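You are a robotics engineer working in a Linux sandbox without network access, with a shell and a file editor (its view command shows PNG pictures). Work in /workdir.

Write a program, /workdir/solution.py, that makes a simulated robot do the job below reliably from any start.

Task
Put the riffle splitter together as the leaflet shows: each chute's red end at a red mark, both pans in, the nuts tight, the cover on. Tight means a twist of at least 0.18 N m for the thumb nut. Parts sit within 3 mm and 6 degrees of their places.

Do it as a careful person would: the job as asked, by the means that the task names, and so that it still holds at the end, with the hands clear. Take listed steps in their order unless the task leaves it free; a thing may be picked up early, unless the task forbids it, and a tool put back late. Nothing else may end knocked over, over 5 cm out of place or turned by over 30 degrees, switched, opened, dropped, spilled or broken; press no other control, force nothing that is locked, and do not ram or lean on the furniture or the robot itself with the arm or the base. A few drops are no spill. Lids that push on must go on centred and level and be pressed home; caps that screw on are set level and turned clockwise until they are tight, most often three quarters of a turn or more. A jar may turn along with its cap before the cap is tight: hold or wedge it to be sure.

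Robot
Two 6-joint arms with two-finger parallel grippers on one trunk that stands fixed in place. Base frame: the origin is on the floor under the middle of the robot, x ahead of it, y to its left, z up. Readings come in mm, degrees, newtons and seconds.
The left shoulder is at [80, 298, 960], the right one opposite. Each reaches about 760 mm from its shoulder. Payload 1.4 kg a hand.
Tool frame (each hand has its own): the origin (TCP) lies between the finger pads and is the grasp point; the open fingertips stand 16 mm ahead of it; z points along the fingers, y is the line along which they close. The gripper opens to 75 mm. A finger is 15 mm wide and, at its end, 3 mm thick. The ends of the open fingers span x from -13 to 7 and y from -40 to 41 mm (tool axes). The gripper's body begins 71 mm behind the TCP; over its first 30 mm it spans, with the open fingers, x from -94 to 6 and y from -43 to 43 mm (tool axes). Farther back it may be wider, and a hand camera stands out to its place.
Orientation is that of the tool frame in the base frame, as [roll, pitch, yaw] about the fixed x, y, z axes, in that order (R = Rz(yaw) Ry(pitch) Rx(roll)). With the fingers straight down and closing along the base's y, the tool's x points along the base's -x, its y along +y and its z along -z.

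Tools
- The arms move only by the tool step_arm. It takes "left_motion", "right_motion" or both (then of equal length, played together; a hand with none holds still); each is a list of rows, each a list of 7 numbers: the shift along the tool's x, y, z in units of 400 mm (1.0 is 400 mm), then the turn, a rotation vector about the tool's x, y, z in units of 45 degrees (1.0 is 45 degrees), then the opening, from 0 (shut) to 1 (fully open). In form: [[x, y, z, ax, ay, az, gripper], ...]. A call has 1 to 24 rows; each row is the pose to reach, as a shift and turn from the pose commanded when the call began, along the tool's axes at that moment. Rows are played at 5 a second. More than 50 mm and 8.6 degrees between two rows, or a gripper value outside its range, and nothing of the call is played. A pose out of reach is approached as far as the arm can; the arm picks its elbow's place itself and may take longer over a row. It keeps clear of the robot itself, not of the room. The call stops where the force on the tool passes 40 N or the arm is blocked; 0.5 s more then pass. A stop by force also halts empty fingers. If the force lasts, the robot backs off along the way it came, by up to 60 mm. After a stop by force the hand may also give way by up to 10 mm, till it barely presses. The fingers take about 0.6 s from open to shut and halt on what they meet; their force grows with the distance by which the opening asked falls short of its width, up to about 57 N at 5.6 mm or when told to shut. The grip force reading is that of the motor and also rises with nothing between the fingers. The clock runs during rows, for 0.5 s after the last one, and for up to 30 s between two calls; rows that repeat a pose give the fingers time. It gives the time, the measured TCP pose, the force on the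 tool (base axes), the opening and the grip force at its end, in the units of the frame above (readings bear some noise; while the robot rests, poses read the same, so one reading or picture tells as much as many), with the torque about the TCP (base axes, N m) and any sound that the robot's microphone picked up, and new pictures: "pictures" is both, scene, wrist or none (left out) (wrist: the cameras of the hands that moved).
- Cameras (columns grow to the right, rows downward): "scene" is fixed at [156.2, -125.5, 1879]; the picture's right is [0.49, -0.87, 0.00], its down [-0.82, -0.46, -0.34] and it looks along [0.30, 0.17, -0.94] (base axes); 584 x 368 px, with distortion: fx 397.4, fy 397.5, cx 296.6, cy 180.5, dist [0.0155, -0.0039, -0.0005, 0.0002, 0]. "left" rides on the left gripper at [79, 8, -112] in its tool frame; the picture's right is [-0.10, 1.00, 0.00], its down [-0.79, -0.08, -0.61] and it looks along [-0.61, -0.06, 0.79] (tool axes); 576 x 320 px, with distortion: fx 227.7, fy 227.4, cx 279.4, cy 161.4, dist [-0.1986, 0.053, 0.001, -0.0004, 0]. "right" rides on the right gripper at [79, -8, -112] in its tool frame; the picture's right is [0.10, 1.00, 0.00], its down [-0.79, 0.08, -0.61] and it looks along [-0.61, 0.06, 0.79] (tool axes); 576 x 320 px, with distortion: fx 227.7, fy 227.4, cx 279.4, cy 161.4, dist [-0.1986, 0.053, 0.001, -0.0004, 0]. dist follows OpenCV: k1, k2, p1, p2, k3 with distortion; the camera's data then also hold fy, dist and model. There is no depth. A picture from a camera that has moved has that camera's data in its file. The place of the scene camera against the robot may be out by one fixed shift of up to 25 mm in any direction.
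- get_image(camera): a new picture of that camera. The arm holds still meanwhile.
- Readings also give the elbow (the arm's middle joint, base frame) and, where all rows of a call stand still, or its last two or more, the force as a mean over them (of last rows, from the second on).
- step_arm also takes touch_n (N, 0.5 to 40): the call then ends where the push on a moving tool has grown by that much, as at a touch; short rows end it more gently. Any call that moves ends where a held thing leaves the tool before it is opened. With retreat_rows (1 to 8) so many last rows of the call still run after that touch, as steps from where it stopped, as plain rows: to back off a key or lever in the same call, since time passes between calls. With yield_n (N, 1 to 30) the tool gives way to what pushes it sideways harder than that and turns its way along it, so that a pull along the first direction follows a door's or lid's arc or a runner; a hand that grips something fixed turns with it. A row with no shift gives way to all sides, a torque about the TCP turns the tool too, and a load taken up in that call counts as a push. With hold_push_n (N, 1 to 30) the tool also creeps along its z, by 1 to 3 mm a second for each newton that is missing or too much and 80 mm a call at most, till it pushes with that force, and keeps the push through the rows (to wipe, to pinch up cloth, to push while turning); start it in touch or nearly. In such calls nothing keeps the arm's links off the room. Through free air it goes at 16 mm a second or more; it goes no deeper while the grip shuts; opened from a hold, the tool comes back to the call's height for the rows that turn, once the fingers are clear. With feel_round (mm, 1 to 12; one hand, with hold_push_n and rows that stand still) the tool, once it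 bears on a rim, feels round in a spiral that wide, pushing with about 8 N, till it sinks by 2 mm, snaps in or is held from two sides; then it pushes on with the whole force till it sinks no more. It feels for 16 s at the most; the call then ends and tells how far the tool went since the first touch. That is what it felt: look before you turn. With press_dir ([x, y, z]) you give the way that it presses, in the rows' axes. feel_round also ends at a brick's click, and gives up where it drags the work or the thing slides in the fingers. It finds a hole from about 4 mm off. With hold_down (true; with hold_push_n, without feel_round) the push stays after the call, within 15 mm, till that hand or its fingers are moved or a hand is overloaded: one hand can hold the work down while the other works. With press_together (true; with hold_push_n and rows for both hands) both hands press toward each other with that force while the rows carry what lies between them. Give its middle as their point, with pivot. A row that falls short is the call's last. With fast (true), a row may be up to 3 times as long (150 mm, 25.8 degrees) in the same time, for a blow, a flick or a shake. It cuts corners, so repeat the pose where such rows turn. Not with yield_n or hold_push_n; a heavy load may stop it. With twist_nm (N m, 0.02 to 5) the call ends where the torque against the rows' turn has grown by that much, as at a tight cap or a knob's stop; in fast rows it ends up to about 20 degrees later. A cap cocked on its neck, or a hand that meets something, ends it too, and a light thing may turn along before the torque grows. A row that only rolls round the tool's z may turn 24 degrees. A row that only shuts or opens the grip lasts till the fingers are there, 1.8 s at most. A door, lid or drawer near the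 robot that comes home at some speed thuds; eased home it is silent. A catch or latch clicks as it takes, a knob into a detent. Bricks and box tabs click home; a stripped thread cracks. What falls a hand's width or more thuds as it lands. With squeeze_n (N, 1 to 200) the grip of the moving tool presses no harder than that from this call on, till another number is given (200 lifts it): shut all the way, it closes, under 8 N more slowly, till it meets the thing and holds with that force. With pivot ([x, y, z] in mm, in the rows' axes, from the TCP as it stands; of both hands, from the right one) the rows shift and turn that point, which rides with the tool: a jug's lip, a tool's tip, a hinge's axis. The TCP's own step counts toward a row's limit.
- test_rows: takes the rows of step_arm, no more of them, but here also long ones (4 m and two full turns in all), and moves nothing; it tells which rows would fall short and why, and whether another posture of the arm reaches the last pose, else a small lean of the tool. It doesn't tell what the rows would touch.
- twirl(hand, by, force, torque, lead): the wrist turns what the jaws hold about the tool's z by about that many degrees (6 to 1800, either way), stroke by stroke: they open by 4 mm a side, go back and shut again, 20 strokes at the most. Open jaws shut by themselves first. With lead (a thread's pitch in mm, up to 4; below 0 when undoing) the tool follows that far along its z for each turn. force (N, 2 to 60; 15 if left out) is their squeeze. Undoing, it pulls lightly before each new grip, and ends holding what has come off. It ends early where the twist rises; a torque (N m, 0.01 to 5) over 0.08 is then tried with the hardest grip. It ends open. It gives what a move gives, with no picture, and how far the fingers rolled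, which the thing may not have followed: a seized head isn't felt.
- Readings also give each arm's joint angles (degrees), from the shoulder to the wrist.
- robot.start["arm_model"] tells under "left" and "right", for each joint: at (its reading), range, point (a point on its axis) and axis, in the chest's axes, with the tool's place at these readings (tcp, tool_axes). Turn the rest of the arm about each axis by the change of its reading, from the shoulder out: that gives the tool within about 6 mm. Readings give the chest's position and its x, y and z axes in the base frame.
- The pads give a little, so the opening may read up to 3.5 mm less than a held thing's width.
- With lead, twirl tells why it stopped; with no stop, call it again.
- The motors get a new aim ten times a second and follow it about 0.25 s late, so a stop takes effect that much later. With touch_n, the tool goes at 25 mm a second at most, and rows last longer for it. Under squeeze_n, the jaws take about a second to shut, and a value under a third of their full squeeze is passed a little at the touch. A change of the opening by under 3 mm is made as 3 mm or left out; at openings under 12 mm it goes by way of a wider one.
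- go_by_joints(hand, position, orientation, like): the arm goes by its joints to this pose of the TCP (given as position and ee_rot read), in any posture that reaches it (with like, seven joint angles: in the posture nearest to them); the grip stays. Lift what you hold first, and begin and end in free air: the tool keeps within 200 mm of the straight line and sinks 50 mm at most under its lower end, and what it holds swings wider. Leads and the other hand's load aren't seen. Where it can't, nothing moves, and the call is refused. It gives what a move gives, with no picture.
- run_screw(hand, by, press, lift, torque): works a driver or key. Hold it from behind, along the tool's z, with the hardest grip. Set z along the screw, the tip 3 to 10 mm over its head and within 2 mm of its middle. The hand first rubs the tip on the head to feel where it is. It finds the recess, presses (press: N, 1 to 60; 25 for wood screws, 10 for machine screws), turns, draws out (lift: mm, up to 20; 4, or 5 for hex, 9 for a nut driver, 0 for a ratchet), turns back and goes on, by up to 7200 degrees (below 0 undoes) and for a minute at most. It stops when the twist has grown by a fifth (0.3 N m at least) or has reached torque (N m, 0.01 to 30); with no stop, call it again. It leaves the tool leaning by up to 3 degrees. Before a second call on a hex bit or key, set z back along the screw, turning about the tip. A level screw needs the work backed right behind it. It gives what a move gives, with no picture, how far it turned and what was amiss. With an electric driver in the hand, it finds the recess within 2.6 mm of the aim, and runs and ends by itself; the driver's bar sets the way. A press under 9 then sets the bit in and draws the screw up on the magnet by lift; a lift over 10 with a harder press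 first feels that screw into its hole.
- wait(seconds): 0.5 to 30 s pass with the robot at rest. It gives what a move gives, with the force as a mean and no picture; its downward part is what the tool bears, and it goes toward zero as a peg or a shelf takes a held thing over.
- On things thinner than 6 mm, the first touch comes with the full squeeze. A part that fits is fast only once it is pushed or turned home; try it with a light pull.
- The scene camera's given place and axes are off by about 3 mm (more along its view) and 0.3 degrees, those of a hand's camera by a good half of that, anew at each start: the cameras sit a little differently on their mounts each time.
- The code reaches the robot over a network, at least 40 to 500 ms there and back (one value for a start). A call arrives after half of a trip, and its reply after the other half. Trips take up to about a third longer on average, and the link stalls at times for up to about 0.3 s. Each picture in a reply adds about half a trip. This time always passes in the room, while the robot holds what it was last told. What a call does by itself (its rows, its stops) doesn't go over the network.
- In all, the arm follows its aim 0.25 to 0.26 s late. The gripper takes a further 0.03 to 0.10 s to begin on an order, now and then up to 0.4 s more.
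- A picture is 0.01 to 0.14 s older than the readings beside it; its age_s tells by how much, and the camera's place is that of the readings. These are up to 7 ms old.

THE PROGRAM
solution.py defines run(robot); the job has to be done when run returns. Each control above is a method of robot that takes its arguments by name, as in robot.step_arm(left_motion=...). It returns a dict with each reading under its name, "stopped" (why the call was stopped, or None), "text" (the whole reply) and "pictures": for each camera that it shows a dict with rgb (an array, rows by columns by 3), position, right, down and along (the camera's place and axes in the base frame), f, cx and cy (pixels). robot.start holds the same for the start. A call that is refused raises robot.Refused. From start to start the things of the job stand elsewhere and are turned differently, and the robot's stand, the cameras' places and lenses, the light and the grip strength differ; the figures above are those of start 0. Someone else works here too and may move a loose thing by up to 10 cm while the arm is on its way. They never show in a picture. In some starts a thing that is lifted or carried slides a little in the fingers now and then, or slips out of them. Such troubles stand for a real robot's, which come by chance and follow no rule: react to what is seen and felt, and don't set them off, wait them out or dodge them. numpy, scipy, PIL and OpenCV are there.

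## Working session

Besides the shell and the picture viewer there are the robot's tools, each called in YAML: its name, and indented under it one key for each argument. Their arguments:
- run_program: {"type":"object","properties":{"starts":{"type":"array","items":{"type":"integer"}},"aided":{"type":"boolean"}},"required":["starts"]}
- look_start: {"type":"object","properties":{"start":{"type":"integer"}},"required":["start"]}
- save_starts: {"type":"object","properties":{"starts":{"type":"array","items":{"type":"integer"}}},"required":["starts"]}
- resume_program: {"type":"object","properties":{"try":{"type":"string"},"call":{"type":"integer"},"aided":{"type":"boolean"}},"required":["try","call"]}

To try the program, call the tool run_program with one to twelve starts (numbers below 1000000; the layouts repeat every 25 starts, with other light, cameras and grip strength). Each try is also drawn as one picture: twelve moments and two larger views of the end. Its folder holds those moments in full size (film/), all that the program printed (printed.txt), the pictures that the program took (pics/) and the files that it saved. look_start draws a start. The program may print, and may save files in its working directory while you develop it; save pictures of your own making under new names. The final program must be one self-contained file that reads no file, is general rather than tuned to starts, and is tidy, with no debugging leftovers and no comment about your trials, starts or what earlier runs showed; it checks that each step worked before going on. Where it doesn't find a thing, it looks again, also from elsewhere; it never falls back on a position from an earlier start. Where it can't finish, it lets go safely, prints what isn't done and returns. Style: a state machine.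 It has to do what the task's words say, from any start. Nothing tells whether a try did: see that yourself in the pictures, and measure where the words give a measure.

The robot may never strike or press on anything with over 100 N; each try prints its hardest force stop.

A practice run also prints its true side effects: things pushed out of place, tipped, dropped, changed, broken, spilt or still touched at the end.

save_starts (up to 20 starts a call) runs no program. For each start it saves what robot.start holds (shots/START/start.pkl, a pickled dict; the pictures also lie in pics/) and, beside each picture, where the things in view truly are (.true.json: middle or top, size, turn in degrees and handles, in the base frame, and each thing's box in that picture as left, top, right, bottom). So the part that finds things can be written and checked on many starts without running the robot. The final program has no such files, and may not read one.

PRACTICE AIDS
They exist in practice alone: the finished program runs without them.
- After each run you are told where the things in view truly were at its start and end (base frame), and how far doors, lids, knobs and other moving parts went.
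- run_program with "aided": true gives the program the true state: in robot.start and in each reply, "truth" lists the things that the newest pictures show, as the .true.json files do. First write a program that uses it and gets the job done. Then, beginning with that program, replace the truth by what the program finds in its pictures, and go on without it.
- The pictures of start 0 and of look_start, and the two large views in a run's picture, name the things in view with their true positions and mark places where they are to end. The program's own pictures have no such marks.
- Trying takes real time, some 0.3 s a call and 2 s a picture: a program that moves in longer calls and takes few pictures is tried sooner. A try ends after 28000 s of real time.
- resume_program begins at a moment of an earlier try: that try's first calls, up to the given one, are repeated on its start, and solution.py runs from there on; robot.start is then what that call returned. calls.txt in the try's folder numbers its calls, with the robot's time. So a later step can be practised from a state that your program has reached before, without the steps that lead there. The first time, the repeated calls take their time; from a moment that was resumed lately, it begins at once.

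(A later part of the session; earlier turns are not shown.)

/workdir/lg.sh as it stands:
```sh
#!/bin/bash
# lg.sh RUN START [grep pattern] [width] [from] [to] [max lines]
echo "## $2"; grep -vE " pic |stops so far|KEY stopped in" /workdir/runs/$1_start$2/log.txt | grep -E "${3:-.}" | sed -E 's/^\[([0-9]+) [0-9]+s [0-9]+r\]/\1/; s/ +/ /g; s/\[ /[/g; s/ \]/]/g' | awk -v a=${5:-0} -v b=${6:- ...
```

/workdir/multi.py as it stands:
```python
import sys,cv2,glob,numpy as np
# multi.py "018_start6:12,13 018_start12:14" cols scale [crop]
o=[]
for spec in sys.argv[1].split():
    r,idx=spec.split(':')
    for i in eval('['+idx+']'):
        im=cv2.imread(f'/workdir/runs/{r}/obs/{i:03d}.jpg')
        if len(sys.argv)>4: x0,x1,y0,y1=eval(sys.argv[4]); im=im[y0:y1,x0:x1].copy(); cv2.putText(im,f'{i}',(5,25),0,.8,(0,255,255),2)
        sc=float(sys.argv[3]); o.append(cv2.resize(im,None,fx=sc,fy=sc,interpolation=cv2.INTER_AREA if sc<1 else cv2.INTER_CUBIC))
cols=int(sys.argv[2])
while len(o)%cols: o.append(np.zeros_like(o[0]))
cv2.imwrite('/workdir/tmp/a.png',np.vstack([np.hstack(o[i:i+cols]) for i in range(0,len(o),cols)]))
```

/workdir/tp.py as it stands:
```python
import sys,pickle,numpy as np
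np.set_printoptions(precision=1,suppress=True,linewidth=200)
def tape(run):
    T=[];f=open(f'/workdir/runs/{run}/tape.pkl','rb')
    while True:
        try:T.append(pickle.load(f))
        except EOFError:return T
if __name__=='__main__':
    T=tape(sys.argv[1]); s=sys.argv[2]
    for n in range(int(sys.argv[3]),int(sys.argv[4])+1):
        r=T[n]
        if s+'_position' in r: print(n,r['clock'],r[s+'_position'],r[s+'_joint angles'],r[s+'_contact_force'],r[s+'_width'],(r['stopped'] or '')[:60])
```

View /workdir/tmp/a.png

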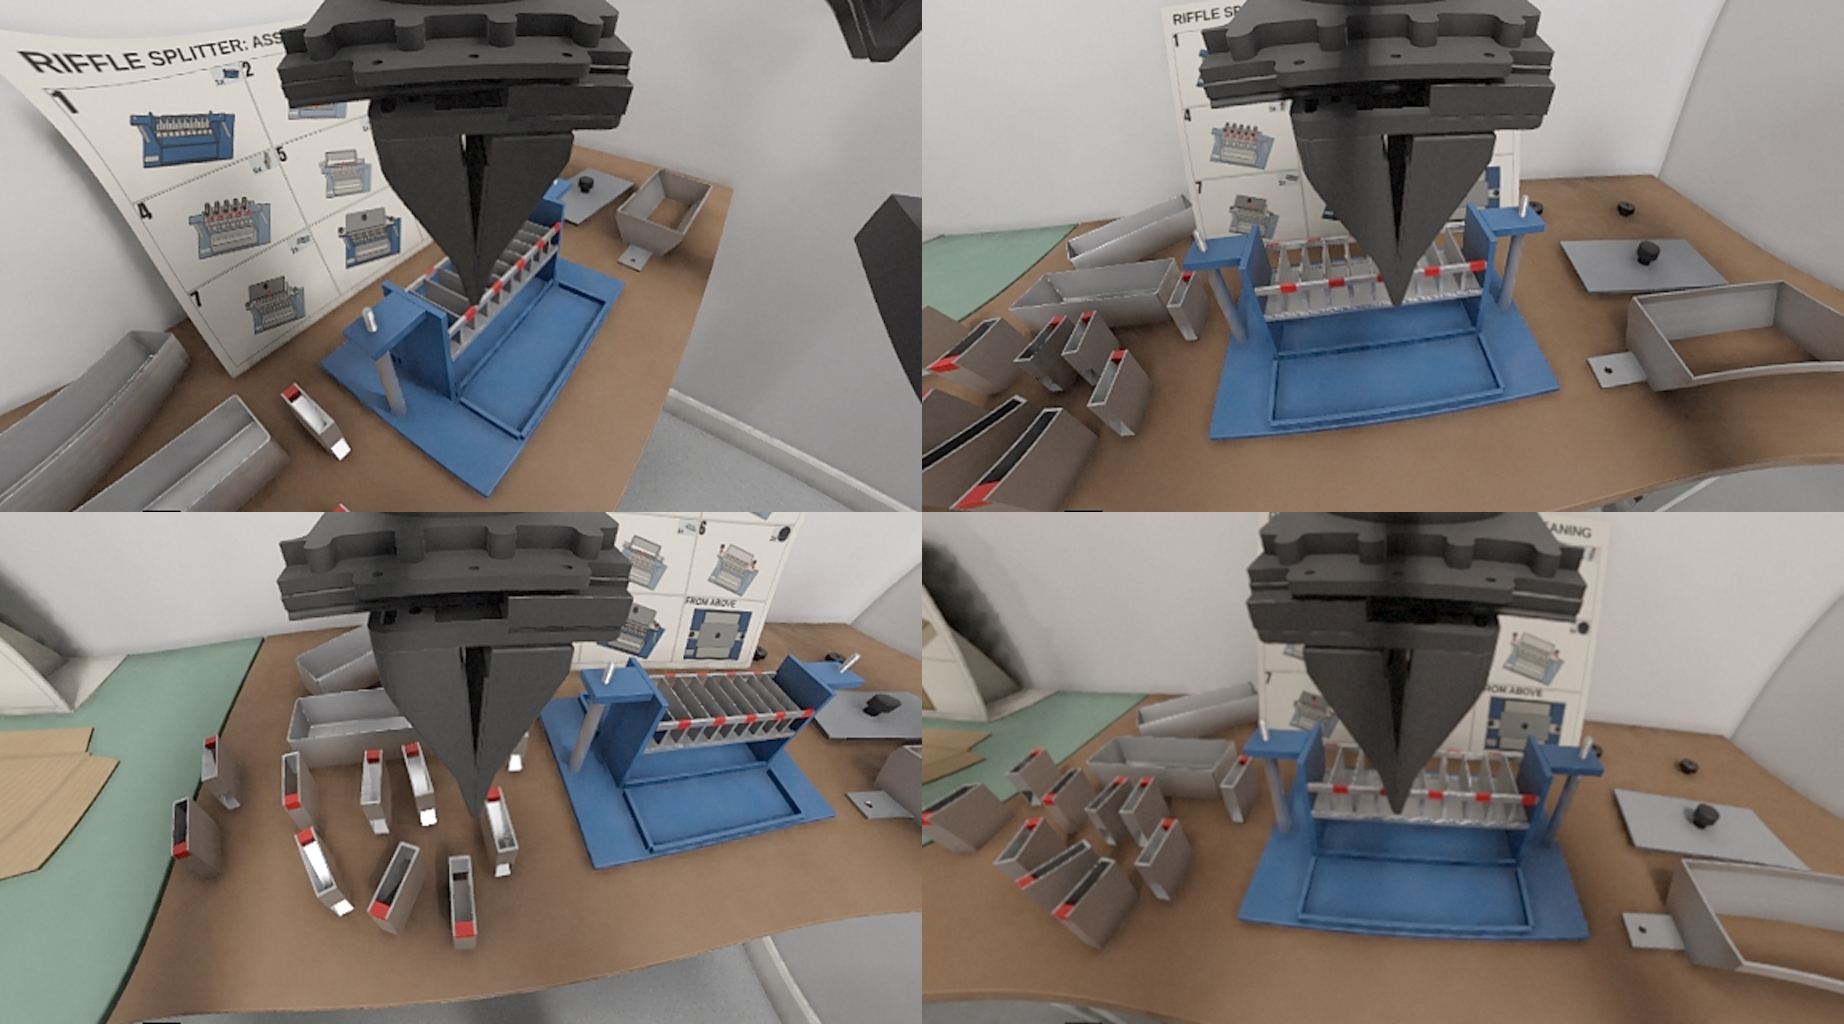

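```bash
cd /workdir; ./lg.sh 021 104 . 120 120 146; python tp.py 021_start104 right 121 132; grep " pic " runs/021_start104/log.txt | awk '{gsub(/\[/,"",$1); if ($1+0>=120 && $1+0<=130) print}' | cut -c1-120; grep " pic " runs/021_start124/log.txt | awk '{gsub(/\[/,"",$1); if ($1+0>=120 && $1+0<=165) print}' | cut -c1-120;
```

```text
## 104
120 held [0.5 -0.5 -2. -0.7 -0.8 -0.4] 147 0.65
120 == FIT
121 held [2. -0.7 -2.1 -1. -1.7 -1.] 78 0.86
122 refit pan 40 0.45 41 0.49
122 held [2. -0.9 -2.4 -1.2 -2.1 -0.8] 40 0.45
127 refit pan 35 0.31 44 0.45
127 held [1.2 -0.7 -2. -1. -2.3 -0.1] 35 0.31
127 front [1.3 1.4 -5.3 0.5 -3. -1.1]
128 held [1.9 -0.7 -2.1 -1. -2.4 -0.4] 58 0.71
134 refit pan 37 0.49 38 0.53
134 held [1.3 -0.5 -1.6 -0.7 -2.4 0.1] 37 0.49
134 front [-6.2 1.7 -7.3 -0.5 1.1 -0.2]
135 held [0.6 -0.7 -1.9 -1. -2.3 0.5] 51 0.67
137 held [-0.3 -0.5 -1.4 -0.6 -2.5 1.4] 40 0.68
137 front [-5.3 0.3 -8.6 -0.8 1.7 -0.3]
138 held [-0.7 -0.5 -1.5 -0.6 -2.6 1.7] 37 0.7
139 held [-1.2 -0.2 -0.6 -0. -2.5 2.] 42 0.74
139 front [0. -0.8 -9.4 -1.1 1.2 0.1]
140 held [-1.4 -0.5 -1.2 -0.4 -2.7 2.3] 35 0.6
142 held [-1.6 -0. -0.2 0.3 -2.8 2.4] 38 0.55
142 front [-2.5 0.1 -9.7 -1.1 2.1 0.1]
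143 held [1.6 -0.8 -2.1 -1. -3. 0.6] 50 0.8
145 held [0.7 -0.8 -2.3 -1. -2.7 1.2] 42 0.62
145 front [-9. -1. -9.5 -0.3 -0.1 -0.6]
145 TROUBLE the pan does not go into its bay
145 == RECOVER
121 332.5 [630.9, -174.2, 847.8] [17.0, 65.2, 0.0, 37.6, 49.3, 108.7, 9.4] [-13.8, -4.6, -2.4] 2.6 
122 335.5 [624.0, -172.3, 827.0] [17.0, 67.4, 0.0, 37.1, 50.3, 107.6, 10.5] [-12.0, -4.1, -3.0] 2.6 
123 337.6 [632.3, -168.5, 838.3] [16.9, 68.1, 0.0, 33.5, 51.3, 107.0, 10.6] [-4.4, -1.1, -2.0] 2.6 
124 339.8 [622.4, -170.8, 824.4] [16.9, 69.1, 0.0, 34.1, 52.7, 106.9, 11.1] [-7.1, -3.3, 0.1] 2.6 
125 341.6 [628.4, -169.4, 833.2] [16.9, 70.5, 0.0, 29.6, 54.7, 107.0, 10.9] [-13.3, -3.6, -2.0] 2.6 
126 343.4 [623.3, -170.1, 819.2] [16.9, 71.1, 0.0, 31.0, 54.3, 106.4, 10.9] [5.0, 0.8, 1.1] 2.6 
127 345.2 [627.0, -171.1, 821.0] [16.8, 73.1, 0.0, 26.7, 56.3, 106.9, 10.4] [-11.5, -3.8, -1.6] 2.6 
128 347.7 [626.2, -172.2, 835.9] [16.8, 72.9, 0.0, 23.9, 59.2, 107.4, 11.2] [9.0, 2.3, -2.9] 2.6 
129 353.8 [626.9, -171.3, 834.0] [16.9, 65.3, 0.0, 40.0, 47.8, 107.6, 11.4] [13.6, 4.3, -2.5] 2.6 
130 355.8 [628.9, -170.5, 834.9] [16.9, 65.3, 0.0, 40.1, 47.3, 107.6, 11.4] [9.8, 3.5, -2.1] 2.6 
131 357.7 [628.6, -170.2, 836.4] [17.0, 64.7, 0.0, 40.9, 46.7, 107.6, 10.7] [13.7, 5.2, -2.4] 2.6 
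132 359.7 [626.1, -171.5, 833.5] [17.1, 64.4, 0.0, 42.0, 46.4, 107.8, 10.7] [0.9, -0.5, -4.0] 2.6 
120 327s 704r] pic 43 look_at_load ho:36/0.67 co:6/0.83 pa:147/0.65
121 332s 726r] pic 44 look_at_load fr:49/0.98 co:58/0.97 nu:18/0.83 nu:22/0.64 pa:78/0.86
122 336s 736r] pic 45 look_at_load fr:53/0.92 co:72/0.97 nu:18/0.83 nu:26/0.62 pa:40/0.45
127 345s 768r] pic 46 look_at_load fr:50/0.86 co:74/1.00 nu:18/0.83 nu:26/0.58 pa:35/0.31
128 348s 779r] pic 47 look_at_load fr:55/0.96 co:72/1.00 nu:18/0.78 nu:23/0.70 pa:58/0.71
123 311s 682r] pic 49 look_at_load fr:47/0.57 ho:18/0.78 co:78/0.87 nu:12/1.00 nu:14/0.86 pa:54/0.54
130 324s 723r] pic 50 do_check fr:46/0.39 ho:51/0.75 co:70/0.89 nu:14/0.86 nu:14/0.86 pa:50/0.14
131 327s 730r] pic 51 look_at fr:217/0.80 co:83/0.94 nu:15/0.93 nu:15/1.00 pa:58/0.16 pa:58/0.83 ch:6/0.83 ch:17/0.71
132 329s 737r] pic 52 look_at fr:188/0.77 ho:44/0.82 co:76/0.89 nu:15/0.93 nu:15/1.00 pa:41/0.34 pa:28/0.61
133 335s 750r] pic 53 push_pan fr:34/0.24 ho:18/0.33 co:107/0.93 pa:77/0.26
138 350s 792r] pic 54 push_pan fr:39/0.26 co:45/1.00 pa:61/0.28
139 354s 802r] pic 55 push_pan fr:48/0.38 co:33/1.00 pa:44/0.20
140 356s 810r] pic 56 push_pan fr:56/0.34 co:36/1.00 pa:38/0.11
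141 358s 817r] pic 57 push_pan fr:56/0.34 co:35/1.00 pa:40/0.07
142 361s 824r] pic 58 push_pan fr:57/0.33 co:35/1.00 pa:38/0.16
143 363s 832r] pic 59 push_pan fr:55/0.35 co:35/0.97 pa:37/0.14
145 367s 843r] pic 60 do_check fr:95/0.39 co:39/1.00 pa:24/0.21 pa:25/0.96
146 373s 853r] pic 61 look_at fr:260/0.70 ho:24/0.67 co:62/0.97 nu:15/0.80 nu:16/0.75 pa:28/0.46 pa:24/1.00 ch:15/0.60
147 380s 868r] pic 62 push_pan fr:47/0.53 co:35/1.00 pa:32/0.34
152 392s 898r] pic 63 push_pan fr:43/0.33 co:24/1.00 pa:35/0.26
153 395s 905r] pic 64 push_pan fr:43/0.33 co:24/1.00 pa:23/0.30
154 397s 913r] pic 65 push_pan fr:44/0.32 co:24/1.00 pa:24/0.42
155 400s 920r] pic 66 push_pan fr:43/0.33 co:24/1.00 pa:23/0.43
157 404s 931r] pic 67 do_check fr:47/0.51 co:34/1.00 pa:23/0.13
158 410s 943r] pic 68 look_at fr:251/0.69 ho:19/0.68 co:61/1.00 nu:16/0.81 nu:16/0.81 pa:16/0.94 pa:22/0.95 ch:12/0.67
160 421s 960r] pic 69 confirm pa:151/0.58
162 426s 972r] pic 70 take pa:144/0.61
```

```bash
cd /workdir; python multi.py "021_start104:44,46 021_start124:50,51,52,54,60,61,68" 3 0.56; ./lg.sh 021 124 . 100 85 160 70 | grep -v refit
```

```text
## 124
85 held [0.1 -0.3 -0.5 -0.5 -2.1 -0.1] 147 0.98
85 == FIT
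86 held [0.1 -0.6 -0.7 -0.9 -1.9 -0.4] 85 0.81
87 held [0.8 -0.7 -0.8 -1. -2. -0.7] 54 0.76
92 held [-0.2 -0.5 -0.4 -0.8 -2. -0.2] 34 0.41
92 front [-4.6 -2.1 -9.4 -0.9 -2.7 -0.4]
93 held [-2.8 -0.3 0.5 -0.3 -2.1 1.8] 54 0.76
98 held [-3.3 -0.5 0.1 -0.5 -2.2 2.3] 39 0.67
98 front [-3.3 -1.6 -8.6 -0.3 1.4 -0.]
99 held [-3.4 -1. -1. -1.2 -2.4 2.5] 40 0.65
102 held [-3.4 -1.2 -1.4 -1.5 -2.6 2.7] 43 0.47
102 front [-2.9 -2.2 -6.2 -0.5 1.7 -0.1]
103 held [-3. -1.1 -1.1 -1.4 -2.3 2.3] 40 0.72
104 held [-2.8 -1.4 -1.7 -1.8 -2.6 2.4] 45 0.64
104 front [-0.7 -0.6 -5.2 -0.2 0.9 0.2]
105 held [-3.1 -0.9 -0.6 -1.1 -2.3 2.5] 49 0.55
110 rest [-2.1 -2.2 -5.3 -0.8 -0.8 -0.3]
111 held [-3.5 -0.4 0.6 -0.3 -2.3 2.8] 46 0.52
116 rest [-4.1 -3.6 -6.5 -1.1 1.2 -0.]
117 held [-3.8 0. 1.4 0.4 -2. 2.9] 44 0.52
122 rest [-3.2 -3.6 -6.5 -1.2 2.5 -0.1]
123 held [-4.3 0.8 2.9 1.6 -2. 3.1] 54 0.54
128 rest [-3.3 -4.4 -6.5 -1.6 4.3 -0.1]
130 == CHECK
132 seat far pan [3.3 -70.9 5.3 -6. -0.9 0.4] 41 0.34
132 seat far pan [3.3 -70.9 5.3 -6. -0.9 0.4] 41 0.34
132 == PUSH
132 push right 0.07 [61.2 -87. 33.]
138 pushed 40 40.5 [-0.6 -39.7 6. -4.5 0.2 -0.1] 61 0.28
139 pushed 10 15.1 [-0.5 -15.6 3.8 -2.4 -0.1 -0.2] 44 0.2
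140 pushed 0 4.6 [-0.7 -3.4 4. -2.7 0. -0.5] 38 0.11
141 pushed -1.5 3.4 [-0.6 -3.1 3.9 -2.6 -0.1 -0.4] 40 0.08
142 pushed -3 3.1 [-0.6 -2.7 3.9 -2.4 -0.1 -0.4] 38 0.16
143 pushed -5 2.7 [-0.8 -3. 3.9 -2.7 -0.1 -0.4] 37 0.14
145 == CHECK
146 seat far pan [-1.2 -3.1 2.9 -3.3 -0.1 -0.1] 28 0.46
146 seat far pan [-1.2 -3.1 2.9 -3.3 -0.1 -0.1] 28 0.46
146 == PUSH
146 push right 0.06 [61.2 -87. 33.]
152 pushed 0 2.4 [-0.3 -1.9 3.3 -2.4 0. -0.1] 35 0.26
153 pushed -1.5 1.9 [-0.1 -1.5 0.3 -0.3 0.1 -0.1] 23 0.3
154 pushed -3 1.5 [-0.1 -0.9 0.7 -0.4 0. -0.1] 24 0.42
155 pushed -5 0.9 [0.3 -0.9 0.8 -0.1 -0.1 0.] 23 0.43
157 == CHECK
158 seat far pan [0.2 1.7 -1.8 -0.2 -0.4 0.7] 16 0.94
158 seat far pan [0.2 1.7 -1.8 -0.2 -0.4 0.7] 16 0.94
158 == CHOOSE
158 MOVE pan [743. 324. -0.] left to near pan cost 1.0 lean 52 along 0.0
158 == TAKE
```

View /workdir/tmp/a.png

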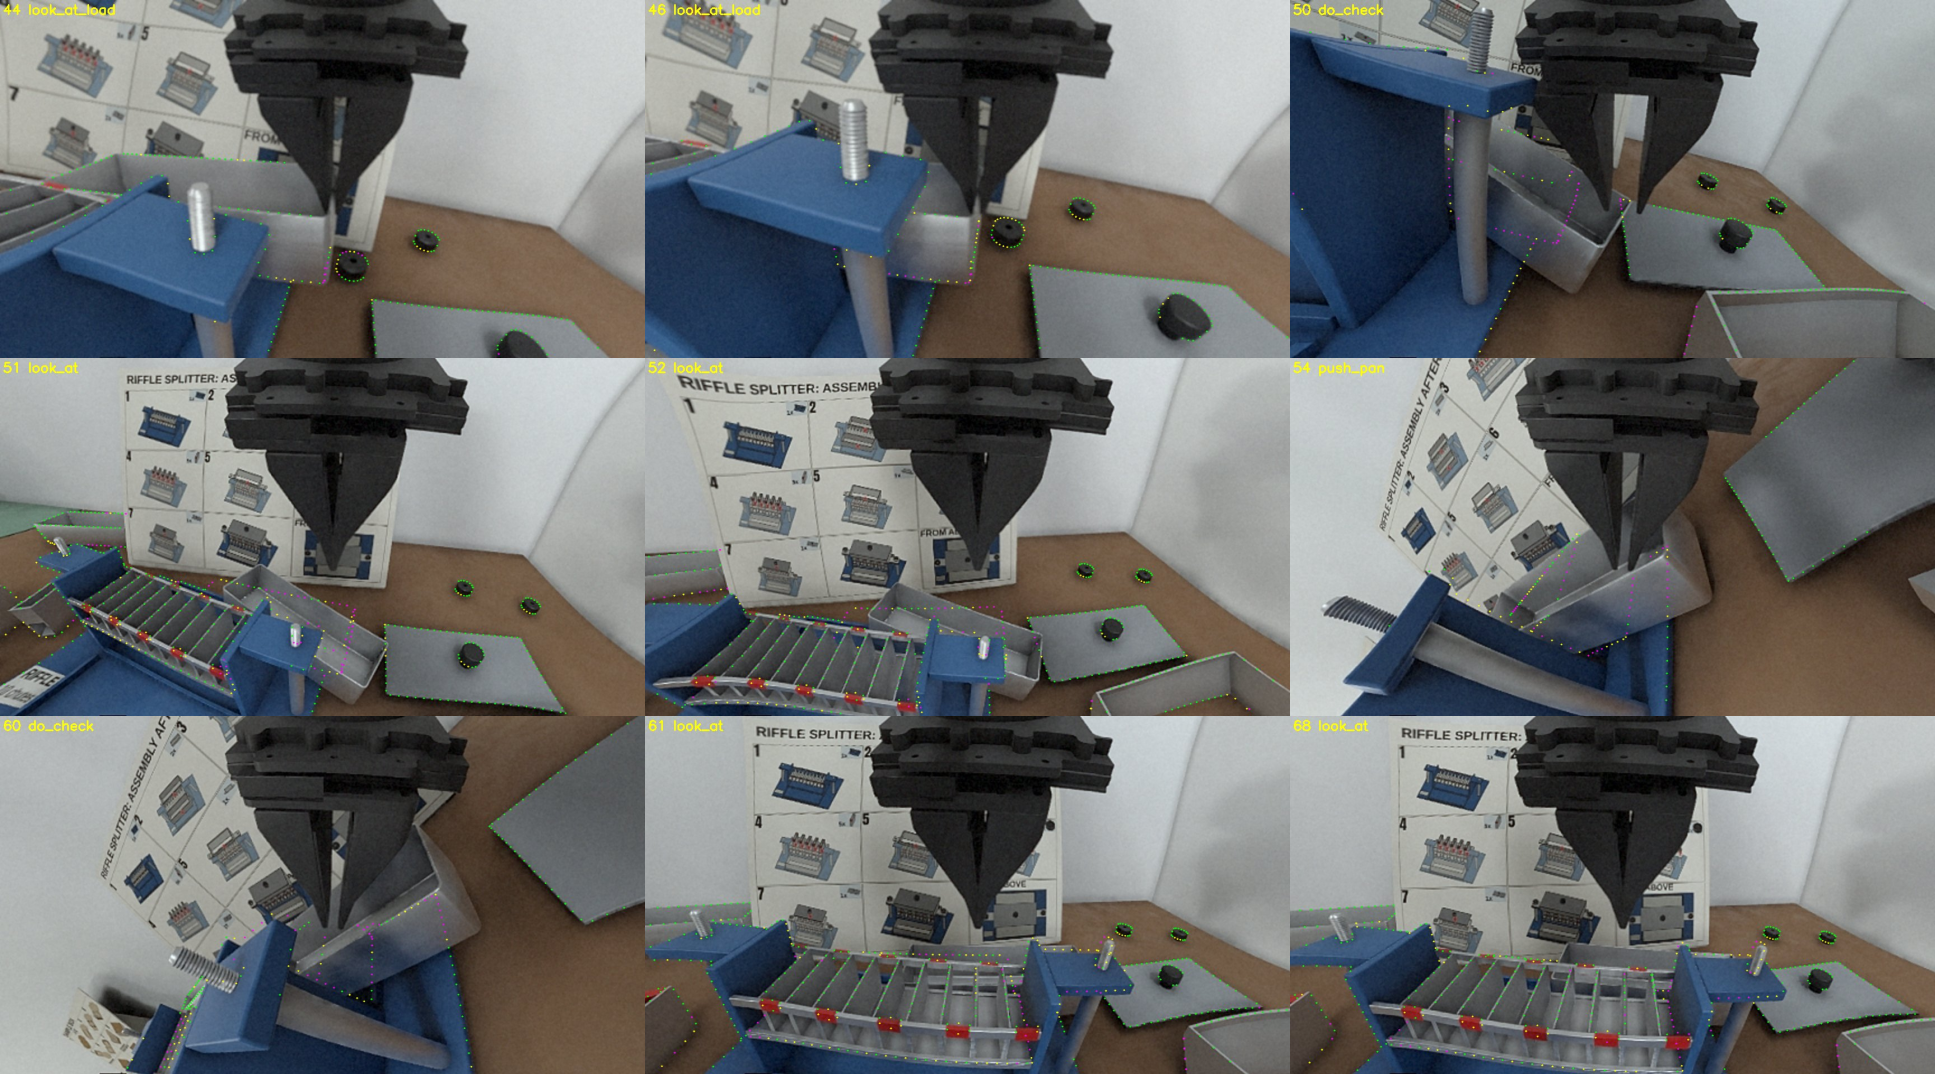

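```bash
cd /workdir; for s in 100 101 102 106 107 108 114 123 124; do echo "# $s"; grep -E "corner|  cover \[|seat cover|MOVE cover" runs/021_start$s/log.txt | sed -E 's/^\[([0-9]+) [0-9]+s [0-9]+r\]/\1/; s/ +/ /g; s/\[ /[/g; s/ \]/]/g' | uniq | cut -c1-90 | head -9; done
```

```text
# 100
550 MOVE cover [562. -241. 0.] right to cover cost 0.6 lean 35 along 0.0
562 corner [-4. -2.3 -5.4 -0.2 -0.1 0.4] 156.5
565 cover [0.1 -1.2 -1.4 -0.2 -0. 0.2]
567 seat cover [-0.1 1. 1.2 0.2 0.4 -0.2] 57 0.98
# 101
921 MOVE cover [507. -473. -0.] right to cover cost 0.4 lean 28 along 0.0
936 corner [-0.3 2. -8.1 1.2 -0.2 0.3] 161.44
939 cover [2.3 2.9 -2. 1.1 -5.7 -0.6]
941 seat cover [1. -1.2 -0.2 -0.7 0.6 -0.1] 37 0.43
# 102
667 MOVE cover [554. -403. 0.] right to cover cost 0.3 lean 20 along 0.0
680 corner [-2.6 -0.2 -1.5 0.8 -0.4 0.3] 154.38
682 cover [-0.4 0.1 -1.8 0.3 0. 0.3]
684 seat cover [0.5 -0.2 0.6 0.1 0.2 -0.1] 55 0.89
# 106
713 MOVE cover [552. -392. -0.] right to cover cost 0.4 lean 28 along 0.0
720 MOVE cover [551. -390. -0.] right to cover cost 1.0 lean 28 along 0.0
721 MOVE cover [462. -375. 0.] right to cover cost 1.0 lean 28 along 0.0
734 corner [-2.3 3.3 -7.5 2. 0.6 0.5] 161.39
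737 cover [-0.6 3.9 -5.3 2.5 -2.9 -1.4]
743 corner [0.6 0.6 -1.9 -1.4 1.4 -0.1] 156.43
745 cover [-1.1 -1.6 0.1 -2.1 -0.8 1.8]
747 seat cover [0.7 -0.1 1.7 0.1 -0.1 -0.] 37 0.95
# 107
759 MOVE cover [542. -411. -0.] right to cover cost 0.4 lean 20 along 0.0
772 corner [-2.5 -0.6 -2.4 0.1 -0.4 0.3] 154.17
775 cover [0.3 0.2 -1.2 -0.3 -0.1 0.]
777 seat cover [-0.2 -0. 1.2 0.3 0.1 0.4] 56 0.89
# 108
820 MOVE cover [533. -325. -0.] right to cover cost 0.6 lean 35 along 0.0
836 corner [-17.8 -6.4 -14.2 -1.2 2.3 0.8] 161.94
839 cover [-6.3 -2.5 -8.4 -0.6 1.7 0.1]
846 corner [-0.5 1. -5.9 -0.9 1.9 -0.] 159.97
849 cover [-6.7 0.6 -7.4 -0.2 2.3 0.3]
857 corner [-0.4 -0.7 -2.9 -2.4 -1.1 0.2] 158.77
860 cover [0.1 -5.2 -6.3 -1.5 -0.2 0.3]
867 corner [2.8 -2.1 -1.1 0.7 0.6 0.3] 153.91
870 cover [0.2 0.1 -1.8 0.1 -0.5 0.7]
# 114
1028 MOVE cover [576. -276. 0.] right to cover cost 0.6 lean 35 along 0.0
1040 corner [-0.2 1.8 -9.7 0.2 -0.9 0.4] 162.02
1043 cover [-0.4 -0.6 0.1 -0.2 -0.3 0.2]
1045 seat cover [-0. 0.3 0.4 0.3 0. -0.2] 46 0.93
# 123
691 MOVE cover [526. -373. -0.] right to cover cost 0.3 lean 20 along 0.0
706 corner [-1. -0.7 -10.5 0.2 0.5 0.] 161.68
709 cover [0.5 0.5 -1.5 -0.1 0.4 0.5]
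711 seat cover [-0.2 -0.5 1.2 0.3 -0.1 -0.2] 46 0.91
# 124
836 MOVE cover [581. -310. -0.] right to cover cost 0.7 lean 35 along 0.0
852 corner [-1.6 -1.5 -2.7 0. -0.6 0.4] 154.4
855 cover [0.5 0.9 -2.7 0.3 -0. 0.3]
860 corner [0.5 0.2 -1.9 -0.7 1.6 0.1] 155.47
863 cover [-0.4 -0.1 -1.1 0.2 -0. 0.]
866 MOVE cover [545. 1. 205.] right to cover cost 0.3 lean 36 along 0.0
871 MOVE cover [510. -28. 201.] right to cover cost 2.3 lean 32 along 0.0
880 corner [-1.2 -1.5 -2.5 0.1 0.2 0.1] 153.96
883 cover [-0.1 -0.5 -1.2 -0.1 -0.1 0.2]
```

```bash
cd /workdir; python tp.py 021_start114 right 1034 1044; python tp.py 021_start123 right 700 710;  python tp.py 021_start102 right 675 683; python tp.py 021_start101 right 930 940; grep " pic " runs/021_start114/log.txt | tail -5 | cut -c1-100;  grep " pic " runs/021_start101/log.txt | tail -6 | cut -c1-100
```

```text
1034 2807.7 [506.4, 4.9, 959.5] [34.7, 40.9, 0.0, 57.3, 48.2, 92.7, 5.7] [0.5, -0.9, 0.4] 24.8 
1035 2813.2 [500.9, 5.7, 953.3] [34.4, 47.2, 0.0, 46.0, 58.7, 90.5, 6.7] [-11.1, -6.7, -5.0] 24.8 
1036 2815.6 [503.2, 2.4, 948.5] [34.1, 48.1, 0.0, 45.3, 59.2, 91.1, 6.9] [-10.0, -7.4, -5.9] 24.8 
1037 2818.8 [504.8, 2.2, 937.7] [34.0, 46.1, 0.0, 51.5, 53.8, 91.3, 6.9] [10.0, 6.3, 1.1] 24.8 
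1038 2823.4 [504.7, 6.8, 937.0] [34.4, 51.1, 0.0, 42.1, 60.7, 91.2, 6.9] [-12.3, -8.8, -3.8] 24.8 
1039 2828.8 [503.0, 6.1, 936.4] [34.7, 42.4, 0.0, 59.2, 46.9, 92.2, 6.8] [6.6, 2.8, 3.9] 24.8 
1040 2832.2 [502.7, 6.1, 936.1] [34.9, 40.7, 0.0, 62.8, 43.6, 92.7, 6.9] [5.3, 1.7, 3.8] 24.8 
1041 2837.6 [503.9, 8.8, 927.8] [35.2, 40.7, 0.0, 64.8, 41.0, 93.0, 6.8] [-10.0, -7.3, 0.2] 24.8 
1042 2843.0 [504.6, 7.1, 928.9] [35.1, 40.0, 0.0, 65.9, 40.0, 93.2, 6.8] [6.6, 7.1, 2.2] 24.8 
1043 2844.8 [505.1, 6.7, 929.0] [35.0, 39.4, 0.0, 67.2, 38.6, 93.2, 6.8] [8.4, 5.9, 3.1] 24.8 
1044 2846.4 [509.3, 9.4, 929.9] [35.0, 39.4, 0.0, 67.7, 36.9, 93.0, 6.5] [9.0, 7.0, 0.5] 38.8 
700 2150.9 [502.7, -79.1, 953.2] [27.4, 51.1, 0.0, 36.6, 75.7, 94.4, 6.3] [-11.6, -5.0, -5.0] 24.8 
701 2154.8 [502.9, -79.0, 943.4] [27.3, 48.5, 0.0, 43.6, 70.5, 94.1, 6.4] [11.1, 6.0, 2.6] 24.8 
702 2160.4 [505.0, -74.6, 943.1] [27.9, 56.0, 0.0, 29.5, 79.4, 95.0, 6.4] [-10.8, -6.6, -3.2] 24.8 
703 2161.5 [505.0, -74.6, 943.1] [27.9, 56.0, 0.0, 29.5, 79.4, 95.0, 6.4] [-9.8, -7.3, -3.0] 24.8 
704 2167.2 [504.1, -72.2, 943.8] [28.1, 47.4, 0.0, 45.8, 67.8, 94.5, 6.6] [10.3, 3.6, 4.7] 24.8 
705 2172.8 [501.7, -72.9, 943.8] [28.1, 40.7, 0.0, 58.1, 58.3, 94.4, 6.7] [7.9, 2.7, 5.3] 24.8 
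706 2173.9 [501.8, -72.9, 943.8] [28.1, 40.7, 0.0, 58.1, 58.3, 94.4, 6.7] [7.9, 2.4, 5.6] 24.8 
707 2179.6 [501.7, -73.5, 935.4] [28.0, 40.7, 0.0, 60.0, 56.6, 94.3, 6.6] [-9.0, -7.0, -1.9] 24.8 
708 2185.2 [502.2, -75.4, 936.4] [27.7, 39.7, 0.0, 61.5, 55.4, 93.9, 6.5] [8.1, 5.1, 1.9] 24.8 
709 2187.1 [502.9, -76.0, 934.7] [27.6, 39.8, 0.0, 61.7, 55.2, 93.9, 6.5] [0.6, -0.3, 4.0] 24.8 
710 2189.1 [503.1, -76.5, 934.3] [27.5, 39.9, 0.0, 61.7, 55.1, 93.9, 6.0] [-1.8, -0.2, 1.6] 38.9 
675 1840.4 [492.7, -81.0, 947.1] [27.7, 49.6, 0.0, 40.6, 75.0, 92.7, 0.8] [-5.0, -2.8, -2.9] 24.7 
676 1841.9 [494.1, -79.7, 949.5] [27.7, 50.0, 0.0, 39.3, 75.6, 92.4, 0.8] [-9.8, -4.5, -5.4] 24.7 
677 1845.4 [495.2, -78.4, 938.8] [27.6, 47.9, 0.0, 45.6, 70.5, 92.1, 0.5] [11.4, 7.2, 2.0] 24.7 
678 1850.3 [497.6, -71.5, 941.2] [28.5, 53.7, 0.0, 34.4, 77.3, 93.0, 1.1] [-11.9, -7.8, -4.3] 24.7 
679 1855.9 [495.5, -71.9, 936.7] [28.5, 45.7, 0.0, 50.3, 66.0, 92.8, 1.2] [9.4, 5.2, 2.8] 24.7 
680 1860.5 [494.3, -72.6, 932.9] [28.4, 41.5, 0.0, 58.8, 59.1, 92.7, 1.3] [8.6, 2.8, 3.2] 24.7 
681 1866.0 [492.0, -73.9, 930.1] [28.3, 40.5, 0.0, 61.0, 57.7, 92.2, 1.4] [-8.6, -6.8, -2.6] 24.7 
682 1867.6 [493.5, -74.0, 930.8] [28.2, 40.8, 0.0, 60.4, 57.9, 92.4, 1.2] [-8.7, -4.4, -3.1] 24.7 
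683 1869.5 [497.0, -73.0, 933.3] [28.2, 41.2, 0.0, 59.3, 58.0, 92.6, 1.0] [-7.5, -4.6, -1.9] 38.7 
930 2960.5 [496.4, -49.2, 955.7] [31.1, 41.5, 0.0, 54.2, 60.8, 99.5, 22.5] [-5.8, -2.2, -1.3] 24.6 
931 2962.3 [495.8, -48.2, 954.4] [31.1, 41.7, 0.0, 54.2, 60.8, 98.9, 22.0] [-7.0, -3.1, -3.5] 24.6 
932 2964.2 [495.8, -49.0, 948.9] [31.0, 42.4, 0.0, 54.1, 61.0, 99.0, 21.9] [-10.3, -4.9, -5.5] 24.6 
933 2966.4 [496.8, -48.5, 941.0] [30.9, 43.6, 0.0, 53.6, 61.1, 98.7, 22.2] [-8.2, -5.0, -3.8] 24.6 
934 2969.1 [495.9, -43.7, 939.4] [31.7, 46.2, 0.0, 49.2, 64.3, 99.6, 22.8] [-10.4, -7.2, -2.8] 24.6 
935 2974.9 [494.6, -44.0, 940.7] [31.8, 37.1, 0.0, 65.9, 50.1, 99.7, 22.9] [5.8, 4.0, 5.5] 24.9 
936 2978.0 [494.4, -43.9, 940.7] [31.8, 35.9, 0.0, 68.1, 48.0, 99.8, 22.9] [4.3, 2.1, 3.9] 24.6 
937 2983.8 [494.0, -44.2, 939.0] [31.9, 35.0, 0.0, 70.2, 46.1, 99.9, 22.6] [-8.8, -6.8, 1.0] 24.9 
938 2989.5 [495.6, -46.5, 940.5] [31.5, 34.6, 0.0, 70.8, 45.5, 99.8, 22.5] [6.1, 4.1, 4.1] 24.9 
939 2992.1 [495.5, -46.7, 939.0] [31.5, 34.7, 0.0, 71.0, 45.2, 99.8, 22.6] [-3.8, -0.6, 4.6] 24.9 
940 2994.4 [497.0, -44.5, 933.4] [31.4, 35.4, 0.0, 71.0, 44.7, 99.1, 22.7] [-6.5, -2.7, 1.8] 38.7 
[1034 2808s 5022r] pic 225 look_at_load fr:33/0.76 ho:57/0.79 co:43/0.98 ch:19/0.53 ch:13/0.77 ch:14
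[1035 2813s 5031r] pic 226 look_at_load fr:45/0.67 ho:29/0.55 co:54/0.94 ch:9/0.11 ch:4/1.00 ch:7/0.
[1043 2845s 5105r] pic 227 look_at_load fr:50/0.64 ho:117/0.38 co:39/1.00 ch:6/0.00 nu:7/0.00 pa:15/
[1045 2848s 5111r] pic 228 do_check fr:19/0.79 ho:70/0.47 co:46/0.93 ch:5/0.00
[1046 2852s 5115r] pic 229 do_inspect fr:141/0.73 ho:42/0.57 ch:5/0.40 nu:24/0.83 pa:5/0.60 pa:98/0.
[927 2946s 5041r] pic 249 look_at_load fr:34/0.88 co:98/0.95 nu:6/1.00 pa:16/0.75 ho:4/0.50
[928 2952s 5052r] pic 250 look_at_load fr:35/0.77 co:51/0.96 nu:7/1.00 nu:9/0.89 ch:9/0.89 ch:12/0.8
[929 2958s 5061r] pic 251 look_at_load fr:65/0.68 co:55/0.95 nu:4/1.00 nu:6/1.00 ch:4/1.00 ch:10/1.0
[939 2992s 5142r] pic 252 look_at_load fr:66/0.73 co:44/0.16 nu:8/1.00 nu:9/0.78 ch:8/0.38 ch:6/0.17
[941 2997s 5151r] pic 253 do_check fr:17/0.88 co:37/0.43 nu:16/0.88 nu:15/0.33 ch:4/0.00 ho:115/0.27
[942 3002s 5158r] pic 254 do_inspect fr:159/0.82 co:5/0.40 nu:21/0.90 ch:5/1.00 pa:88/0.69 ho:48/0.4
```

```bash
cd /workdir; python - <<'E'
import re,glob,numpy as np
from collections import defaultdict
np.set_printoptions(precision=1,suppress=True,linewidth=200)
D=defaultdict(list); calls=defaultdict(list)
for d in sorted(glob.glob('runs/021*')):
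    L=[(int(l[1:].split()[0]),l.split('] ',1)[1].strip()) for l in open(d+'/log.txt') if re.match(r'\[\d+ \d+s',l)]
    state=None; last=None; kind=None; n0=0
    for n,t in L:
        if t.startswith('=='):
            if state=='CHECK' and last: D[last[0]].append((*last[1:],int(d[-3:]),n))
            if state and d[-3:] not in('104','105'): calls[state+(' '+kind if state in('FIT','TAKE') else '')].append(n-n0)
            state=t[3:]; last=None; n0=n
        if t.startswith('MOVE'): kind=t.split()[1]
        m=re.match(r'seat (.*?) \[(.*)\] (\d+) ([\d.]+)',t)
        if m: last=(re.sub(r' \d+','',m[1]),*map(float,m[2].split()),int(m[3]),float(m[4]))
for k,v in D.items():
    v=np.array(v); print(k,len(v),'mean',v[:,:6].mean(0),'sd',v[:,:6].std(0),'shown',np.percentile(v[:,6],[0,10,50,100]),'match',100*np.percentile(v[:,7],[0,10,25,50,100]))
for k,v in calls.items(): print(k,len(v),'total',sum(v),'pct',np.percentile(v,[10,50,90,100]))
print(np.array(D['far pan'])*[1,1,1,1,1,1,1,100,1,1])
E
```

```text
far pan 27 mean [ 0.5 17.3  4.   1.2 -0.1 -0.2] sd [ 1.1 47.6  3.7  3.2  0.4  0.5] shown [ 8.  15.6 32.  78. ] match [ 34.   48.4  56.5  72.  100. ]
near pan 17 mean [-1.   0.4  1.7  0.   0.2 -0.1] sd [1.2 1.5 0.7 0.2 0.8 0.4] shown [ 89.  104.8 117.  145. ] match [67.  70.6 79.  84.  97. ]
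chute 111 mean [ 0.  -0.   0.3 -0.   0.1 -0.1] sd [0.1 0.2 0.5 0.3 0.3 0.3] shown [26. 26. 30. 40.] match [ 37.  48.  60.  85. 100.]
hopper 10 mean [ 0.3 -0.3  0.5 -0.1 -0.2 -0.3] sd [0.4 0.3 0.3 0.1 0.4 0.2] shown [130.  130.9 134.5 160. ] match [71.  71.  73.5 76.5 82. ]
left nut 11 mean [ 0.1  0.  -0.2  0.1  0.3  0. ] sd [0.2 0.2 1.7 0.3 0.5 0. ] shown [29. 29. 32. 36.] match [81.  81.  85.5 90.  97. ]
right nut 27 mean [-0.3 -0.1 -3.4  0.4  0.6  0. ] sd [0.4 0.3 2.9 0.6 0.6 0. ] shown [22. 27. 30. 34.] match [ 61.   69.6  87.5  90.  100. ]
cover 9 mean [ 0.3 -0.1  0.7  0.1  0.2 -0.1] sd [0.6 0.6 0.7 0.3 0.2 0.2] shown [37. 37. 46. 99.] match [43. 75. 89. 91. 98.]
SURVEY 10 total 167 pct [16.  17.  17.1 18. ]
CHOOSE 316 total 0 pct [0. 0. 0. 0.]
TAKE pan 27 total 152 pct [1.6 6.  8.  9. ]
FIT pan 25 total 638 pct [10.8 21.  44.6 52. ]
CHECK 193 total 27 pct [0. 0. 1. 2.]
PUSH 14 total 164 pct [10.3 11.  13.7 14. ]
TAKE chute 127 total 840 pct [ 5.   6.   9.4 13. ]
FIT chute 103 total 1344 pct [ 9. 11. 18. 43.]
INSPECT 19 total 19 pct [1. 1. 1. 1.]
TAKE hopper 11 total 55 pct [5. 5. 6. 6.]
RECOVER 53 total 58 pct [0. 1. 2. 2.]
FIT hopper 10 total 237 pct [16.  21.5 31.2 42. ]
TAKE nut 28 total 179 pct [ 4.1  6.   9.  11. ]
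SET_DOWN 31 total 177 pct [5. 6. 7. 8.]
FIT nut 19 total 217 pct [ 7.8 10.  13.  38. ]
TIGHTEN 38 total 3219 pct [  7.  108.5 154.  199. ]
TAKE cover 14 total 69 pct [2.2 5.  6.  8. ]
FIT cover 17 total 273 pct [ 6.6 13.  27.  45. ]
SEARCH 17 total 106 pct [ 0.6  2.  20.  23. ]
[[  1.3  77.    6.9   4.   -0.1  -0.   72.   76.  100.   38. ]
 [ -0.2  -1.5   0.    0.1  -0.1   0.   10.   60.  100.   49. ]
 [ -0.9  73.3   9.4   6.    1.   -0.7  46.   52.  101.   73. ]
 [  0.8   1.8  -0.3   0.5   0.   -0.7  24.   88.  101.   85. ]
 [  1.5  76.4   8.2   4.9  -0.5  -0.   78.   81.  102.   32. ]
 [  0.2   0.1   1.7  -0.1  -0.4   0.3  18.   83.  102.   43. ]
 [ -2.3 -78.1   7.1  -4.5   0.3   0.5  31.   58.  104.  191. ]
 [  0.8   0.5   0.8   0.1  -0.6   0.7  25.   72.  104.  202. ]
 [  1.2  79.2   7.7   4.9  -0.2  -0.4  62.   63.  105.  140. ]
 [  0.5   7.    4.    2.6  -0.1  -0.1  31.  100.  105.  154. ]
 [  0.3  -0.3  -0.7  -0.7  -0.    0.9  28.   82.  105.  165. ]
 [  0.7  76.5   8.1   5.3   0.6  -1.1  51.   61.  106.   67. ]
 [ -0.   -2.1   0.6   0.4  -0.1  -0.6  20.  100.  106.   80. ]
 [  1.3  76.2   7.6   4.7  -0.3  -0.4  64.   56.  107.   35. ]
 [  1.8   0.8   0.9   0.2   0.1  -0.4  32.  100.  107.   49. ]
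 [  0.2 -75.8   7.5  -3.7  -0.1  -0.2  58.   41.  108.  105. ]
 [  0.3   1.1   0.2   0.   -0.    0.1  15.   60.  108.  116. ]
 [  1.5  74.7   7.2   4.2  -0.8  -0.1  77.   57.  110.   48. ]
 [  0.4  -1.5   0.6   0.1   0.   -0.5  34.   94.  110.   59. ]
 [  1.4  75.9   8.2   5.2   0.3  -0.7  64.   56.  114.   51. ]
 [  0.1  -0.6   0.7   0.3  -0.5  -1.   30.   97.  114.   63. ]
 [ -1.6  77.2   9.5   5.5   0.7  -0.8  38.   84.  123.   67. ]
 [  0.9   3.    6.2   2.9   0.4   0.   40.   98.  123.   82. ]
 [  0.1  -0.1  -0.    0.   -0.   -0.    8.   50.  123.   95. ]
 [  3.3 -70.9   5.3  -6.   -0.9   0.4  41.   34.  124.  132. ]
 [ -1.2  -3.1   2.9  -3.3  -0.1  -0.1  28.   46.  124.  146. ]
 [  0.2   1.7  -1.8  -0.2  -0.4   0.7  16.   94.  124.  158. ]]
```

```bash
cd /workdir; ./lg.sh 021 104 "MOVE|seat|TROUBLE|found|take|held" 110 1237 1316 30; grep " pic " runs/021_start104/log.txt | awk '{gsub(/\[/,"",$1); if ($1+0>=1258 && $1+0<=1318 || $1+0>1535 && $1+0<1546) print}' | cut -c1-40 | tr '\n' ';'
```

```text
## 104
1237 found chute [407. -23. 7.] -39 90
1237 MOVE chute [609. 181. -0.] left to chute 9 cost 3.1 lean 55 along 0.0
1244 take [0.3 -1.5 -1. 0.1 0.3 -0.4] width 13.2 35 0.49
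1245 held [-0.2 0. 1.5 0. -0.3 -0.] 28 0.5
1247 held [-0.2 0. 1.5 0. -0.3 -0.] 0 0.0
1258 seat chute 9 [0. -0.1 0.4 0.3 0.3 0.2] 34 0.85
1258 seat chute 9 [0. -0.1 0.4 0.3 0.3 0.2] 34 0.85
1258 MOVE chute [517. 174. 0.] left to [426. 148.] cost 3.7 lean 30 along 0.0
1265 take [-0. 1.9 -0.9 -0.2 0.1 0.2] width 13.2 61 0.56
1266 held [-0.8 0.1 1. 0.1 0.4 -0.2] 36 0.78
1267 held [-2.6 0.1 1.3 0.1 2. -0.1] 30 0.87
1271 MOVE chute [424. 147. -0.] right to chute 7 cost 1.6 lean 30 along 0.0
1282 take [5. -1.3 1. -0.2 0.9 0.3] width 13.2 66 0.64
1283 held [-1.7 -0.1 -1. -0.1 -0.2 -0.] 34 0.68
1284 held [-1.9 -0.1 -0.5 -0.1 0.4 -0.] 10 1.0
1295 held [-2.1 -0.1 -0.4 -0.1 0.7 -0.] 10 1.0
1301 held [-2.1 -0.1 -0.4 -0.1 0.7 -0.] 10 1.0
1308 held [-2.1 -0.1 -0.4 -0.1 0.6 -0.] 10 1.0
1316 seat chute 7 [0. -0.1 0.2 0.3 0.1 0.] 28 0.5
1316 seat chute 7 [0. -0.1 0.2 0.3 0.1 0.] 28 0.5
1316 MOVE chute [454. 318. 0.] left to [511. 182.] cost 2.7 lean 10 along 0.0
1258 4070s 6713r] pic 331 do_check fr:17;1259 4076s 6720r] pic 332 confirm fr:90/;1261 4082s 6726r] pic 333 take fr:45/0.7;1266 4091s 6737r] pic 334 look_at_load f;1267 4095s 6744r] pic 335 look_at_load f;1271 4104s 6756r] pic 336 confirm fr:152;1275 4120s 6770r] pic 337 confirm fr:63/;1278 4128s 6778r] pic 338 take fr:50/0.9;1283 4139s 6789r] pic 339 look_at_load f;1284 4145s 6797r] pic 340 look_at_load f;1295 4172s 6838r] pic 341 look_at_load f;1301 4188s 6864r] pic 342 look_at_load f;1308 4205s 6892r] pic 343 look_at_load f;1316 4225s 6923r] pic 344 do_check fr:20;1318 4236s 6934r] pic 345 confirm fr:185;1544 4899s 8015r] pic 415 do_check fr:14;
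```

```bash
cd /workdir; python multi.py "021_start104:339,340,344,415" 2 0.7
```

```text
(no output)
```

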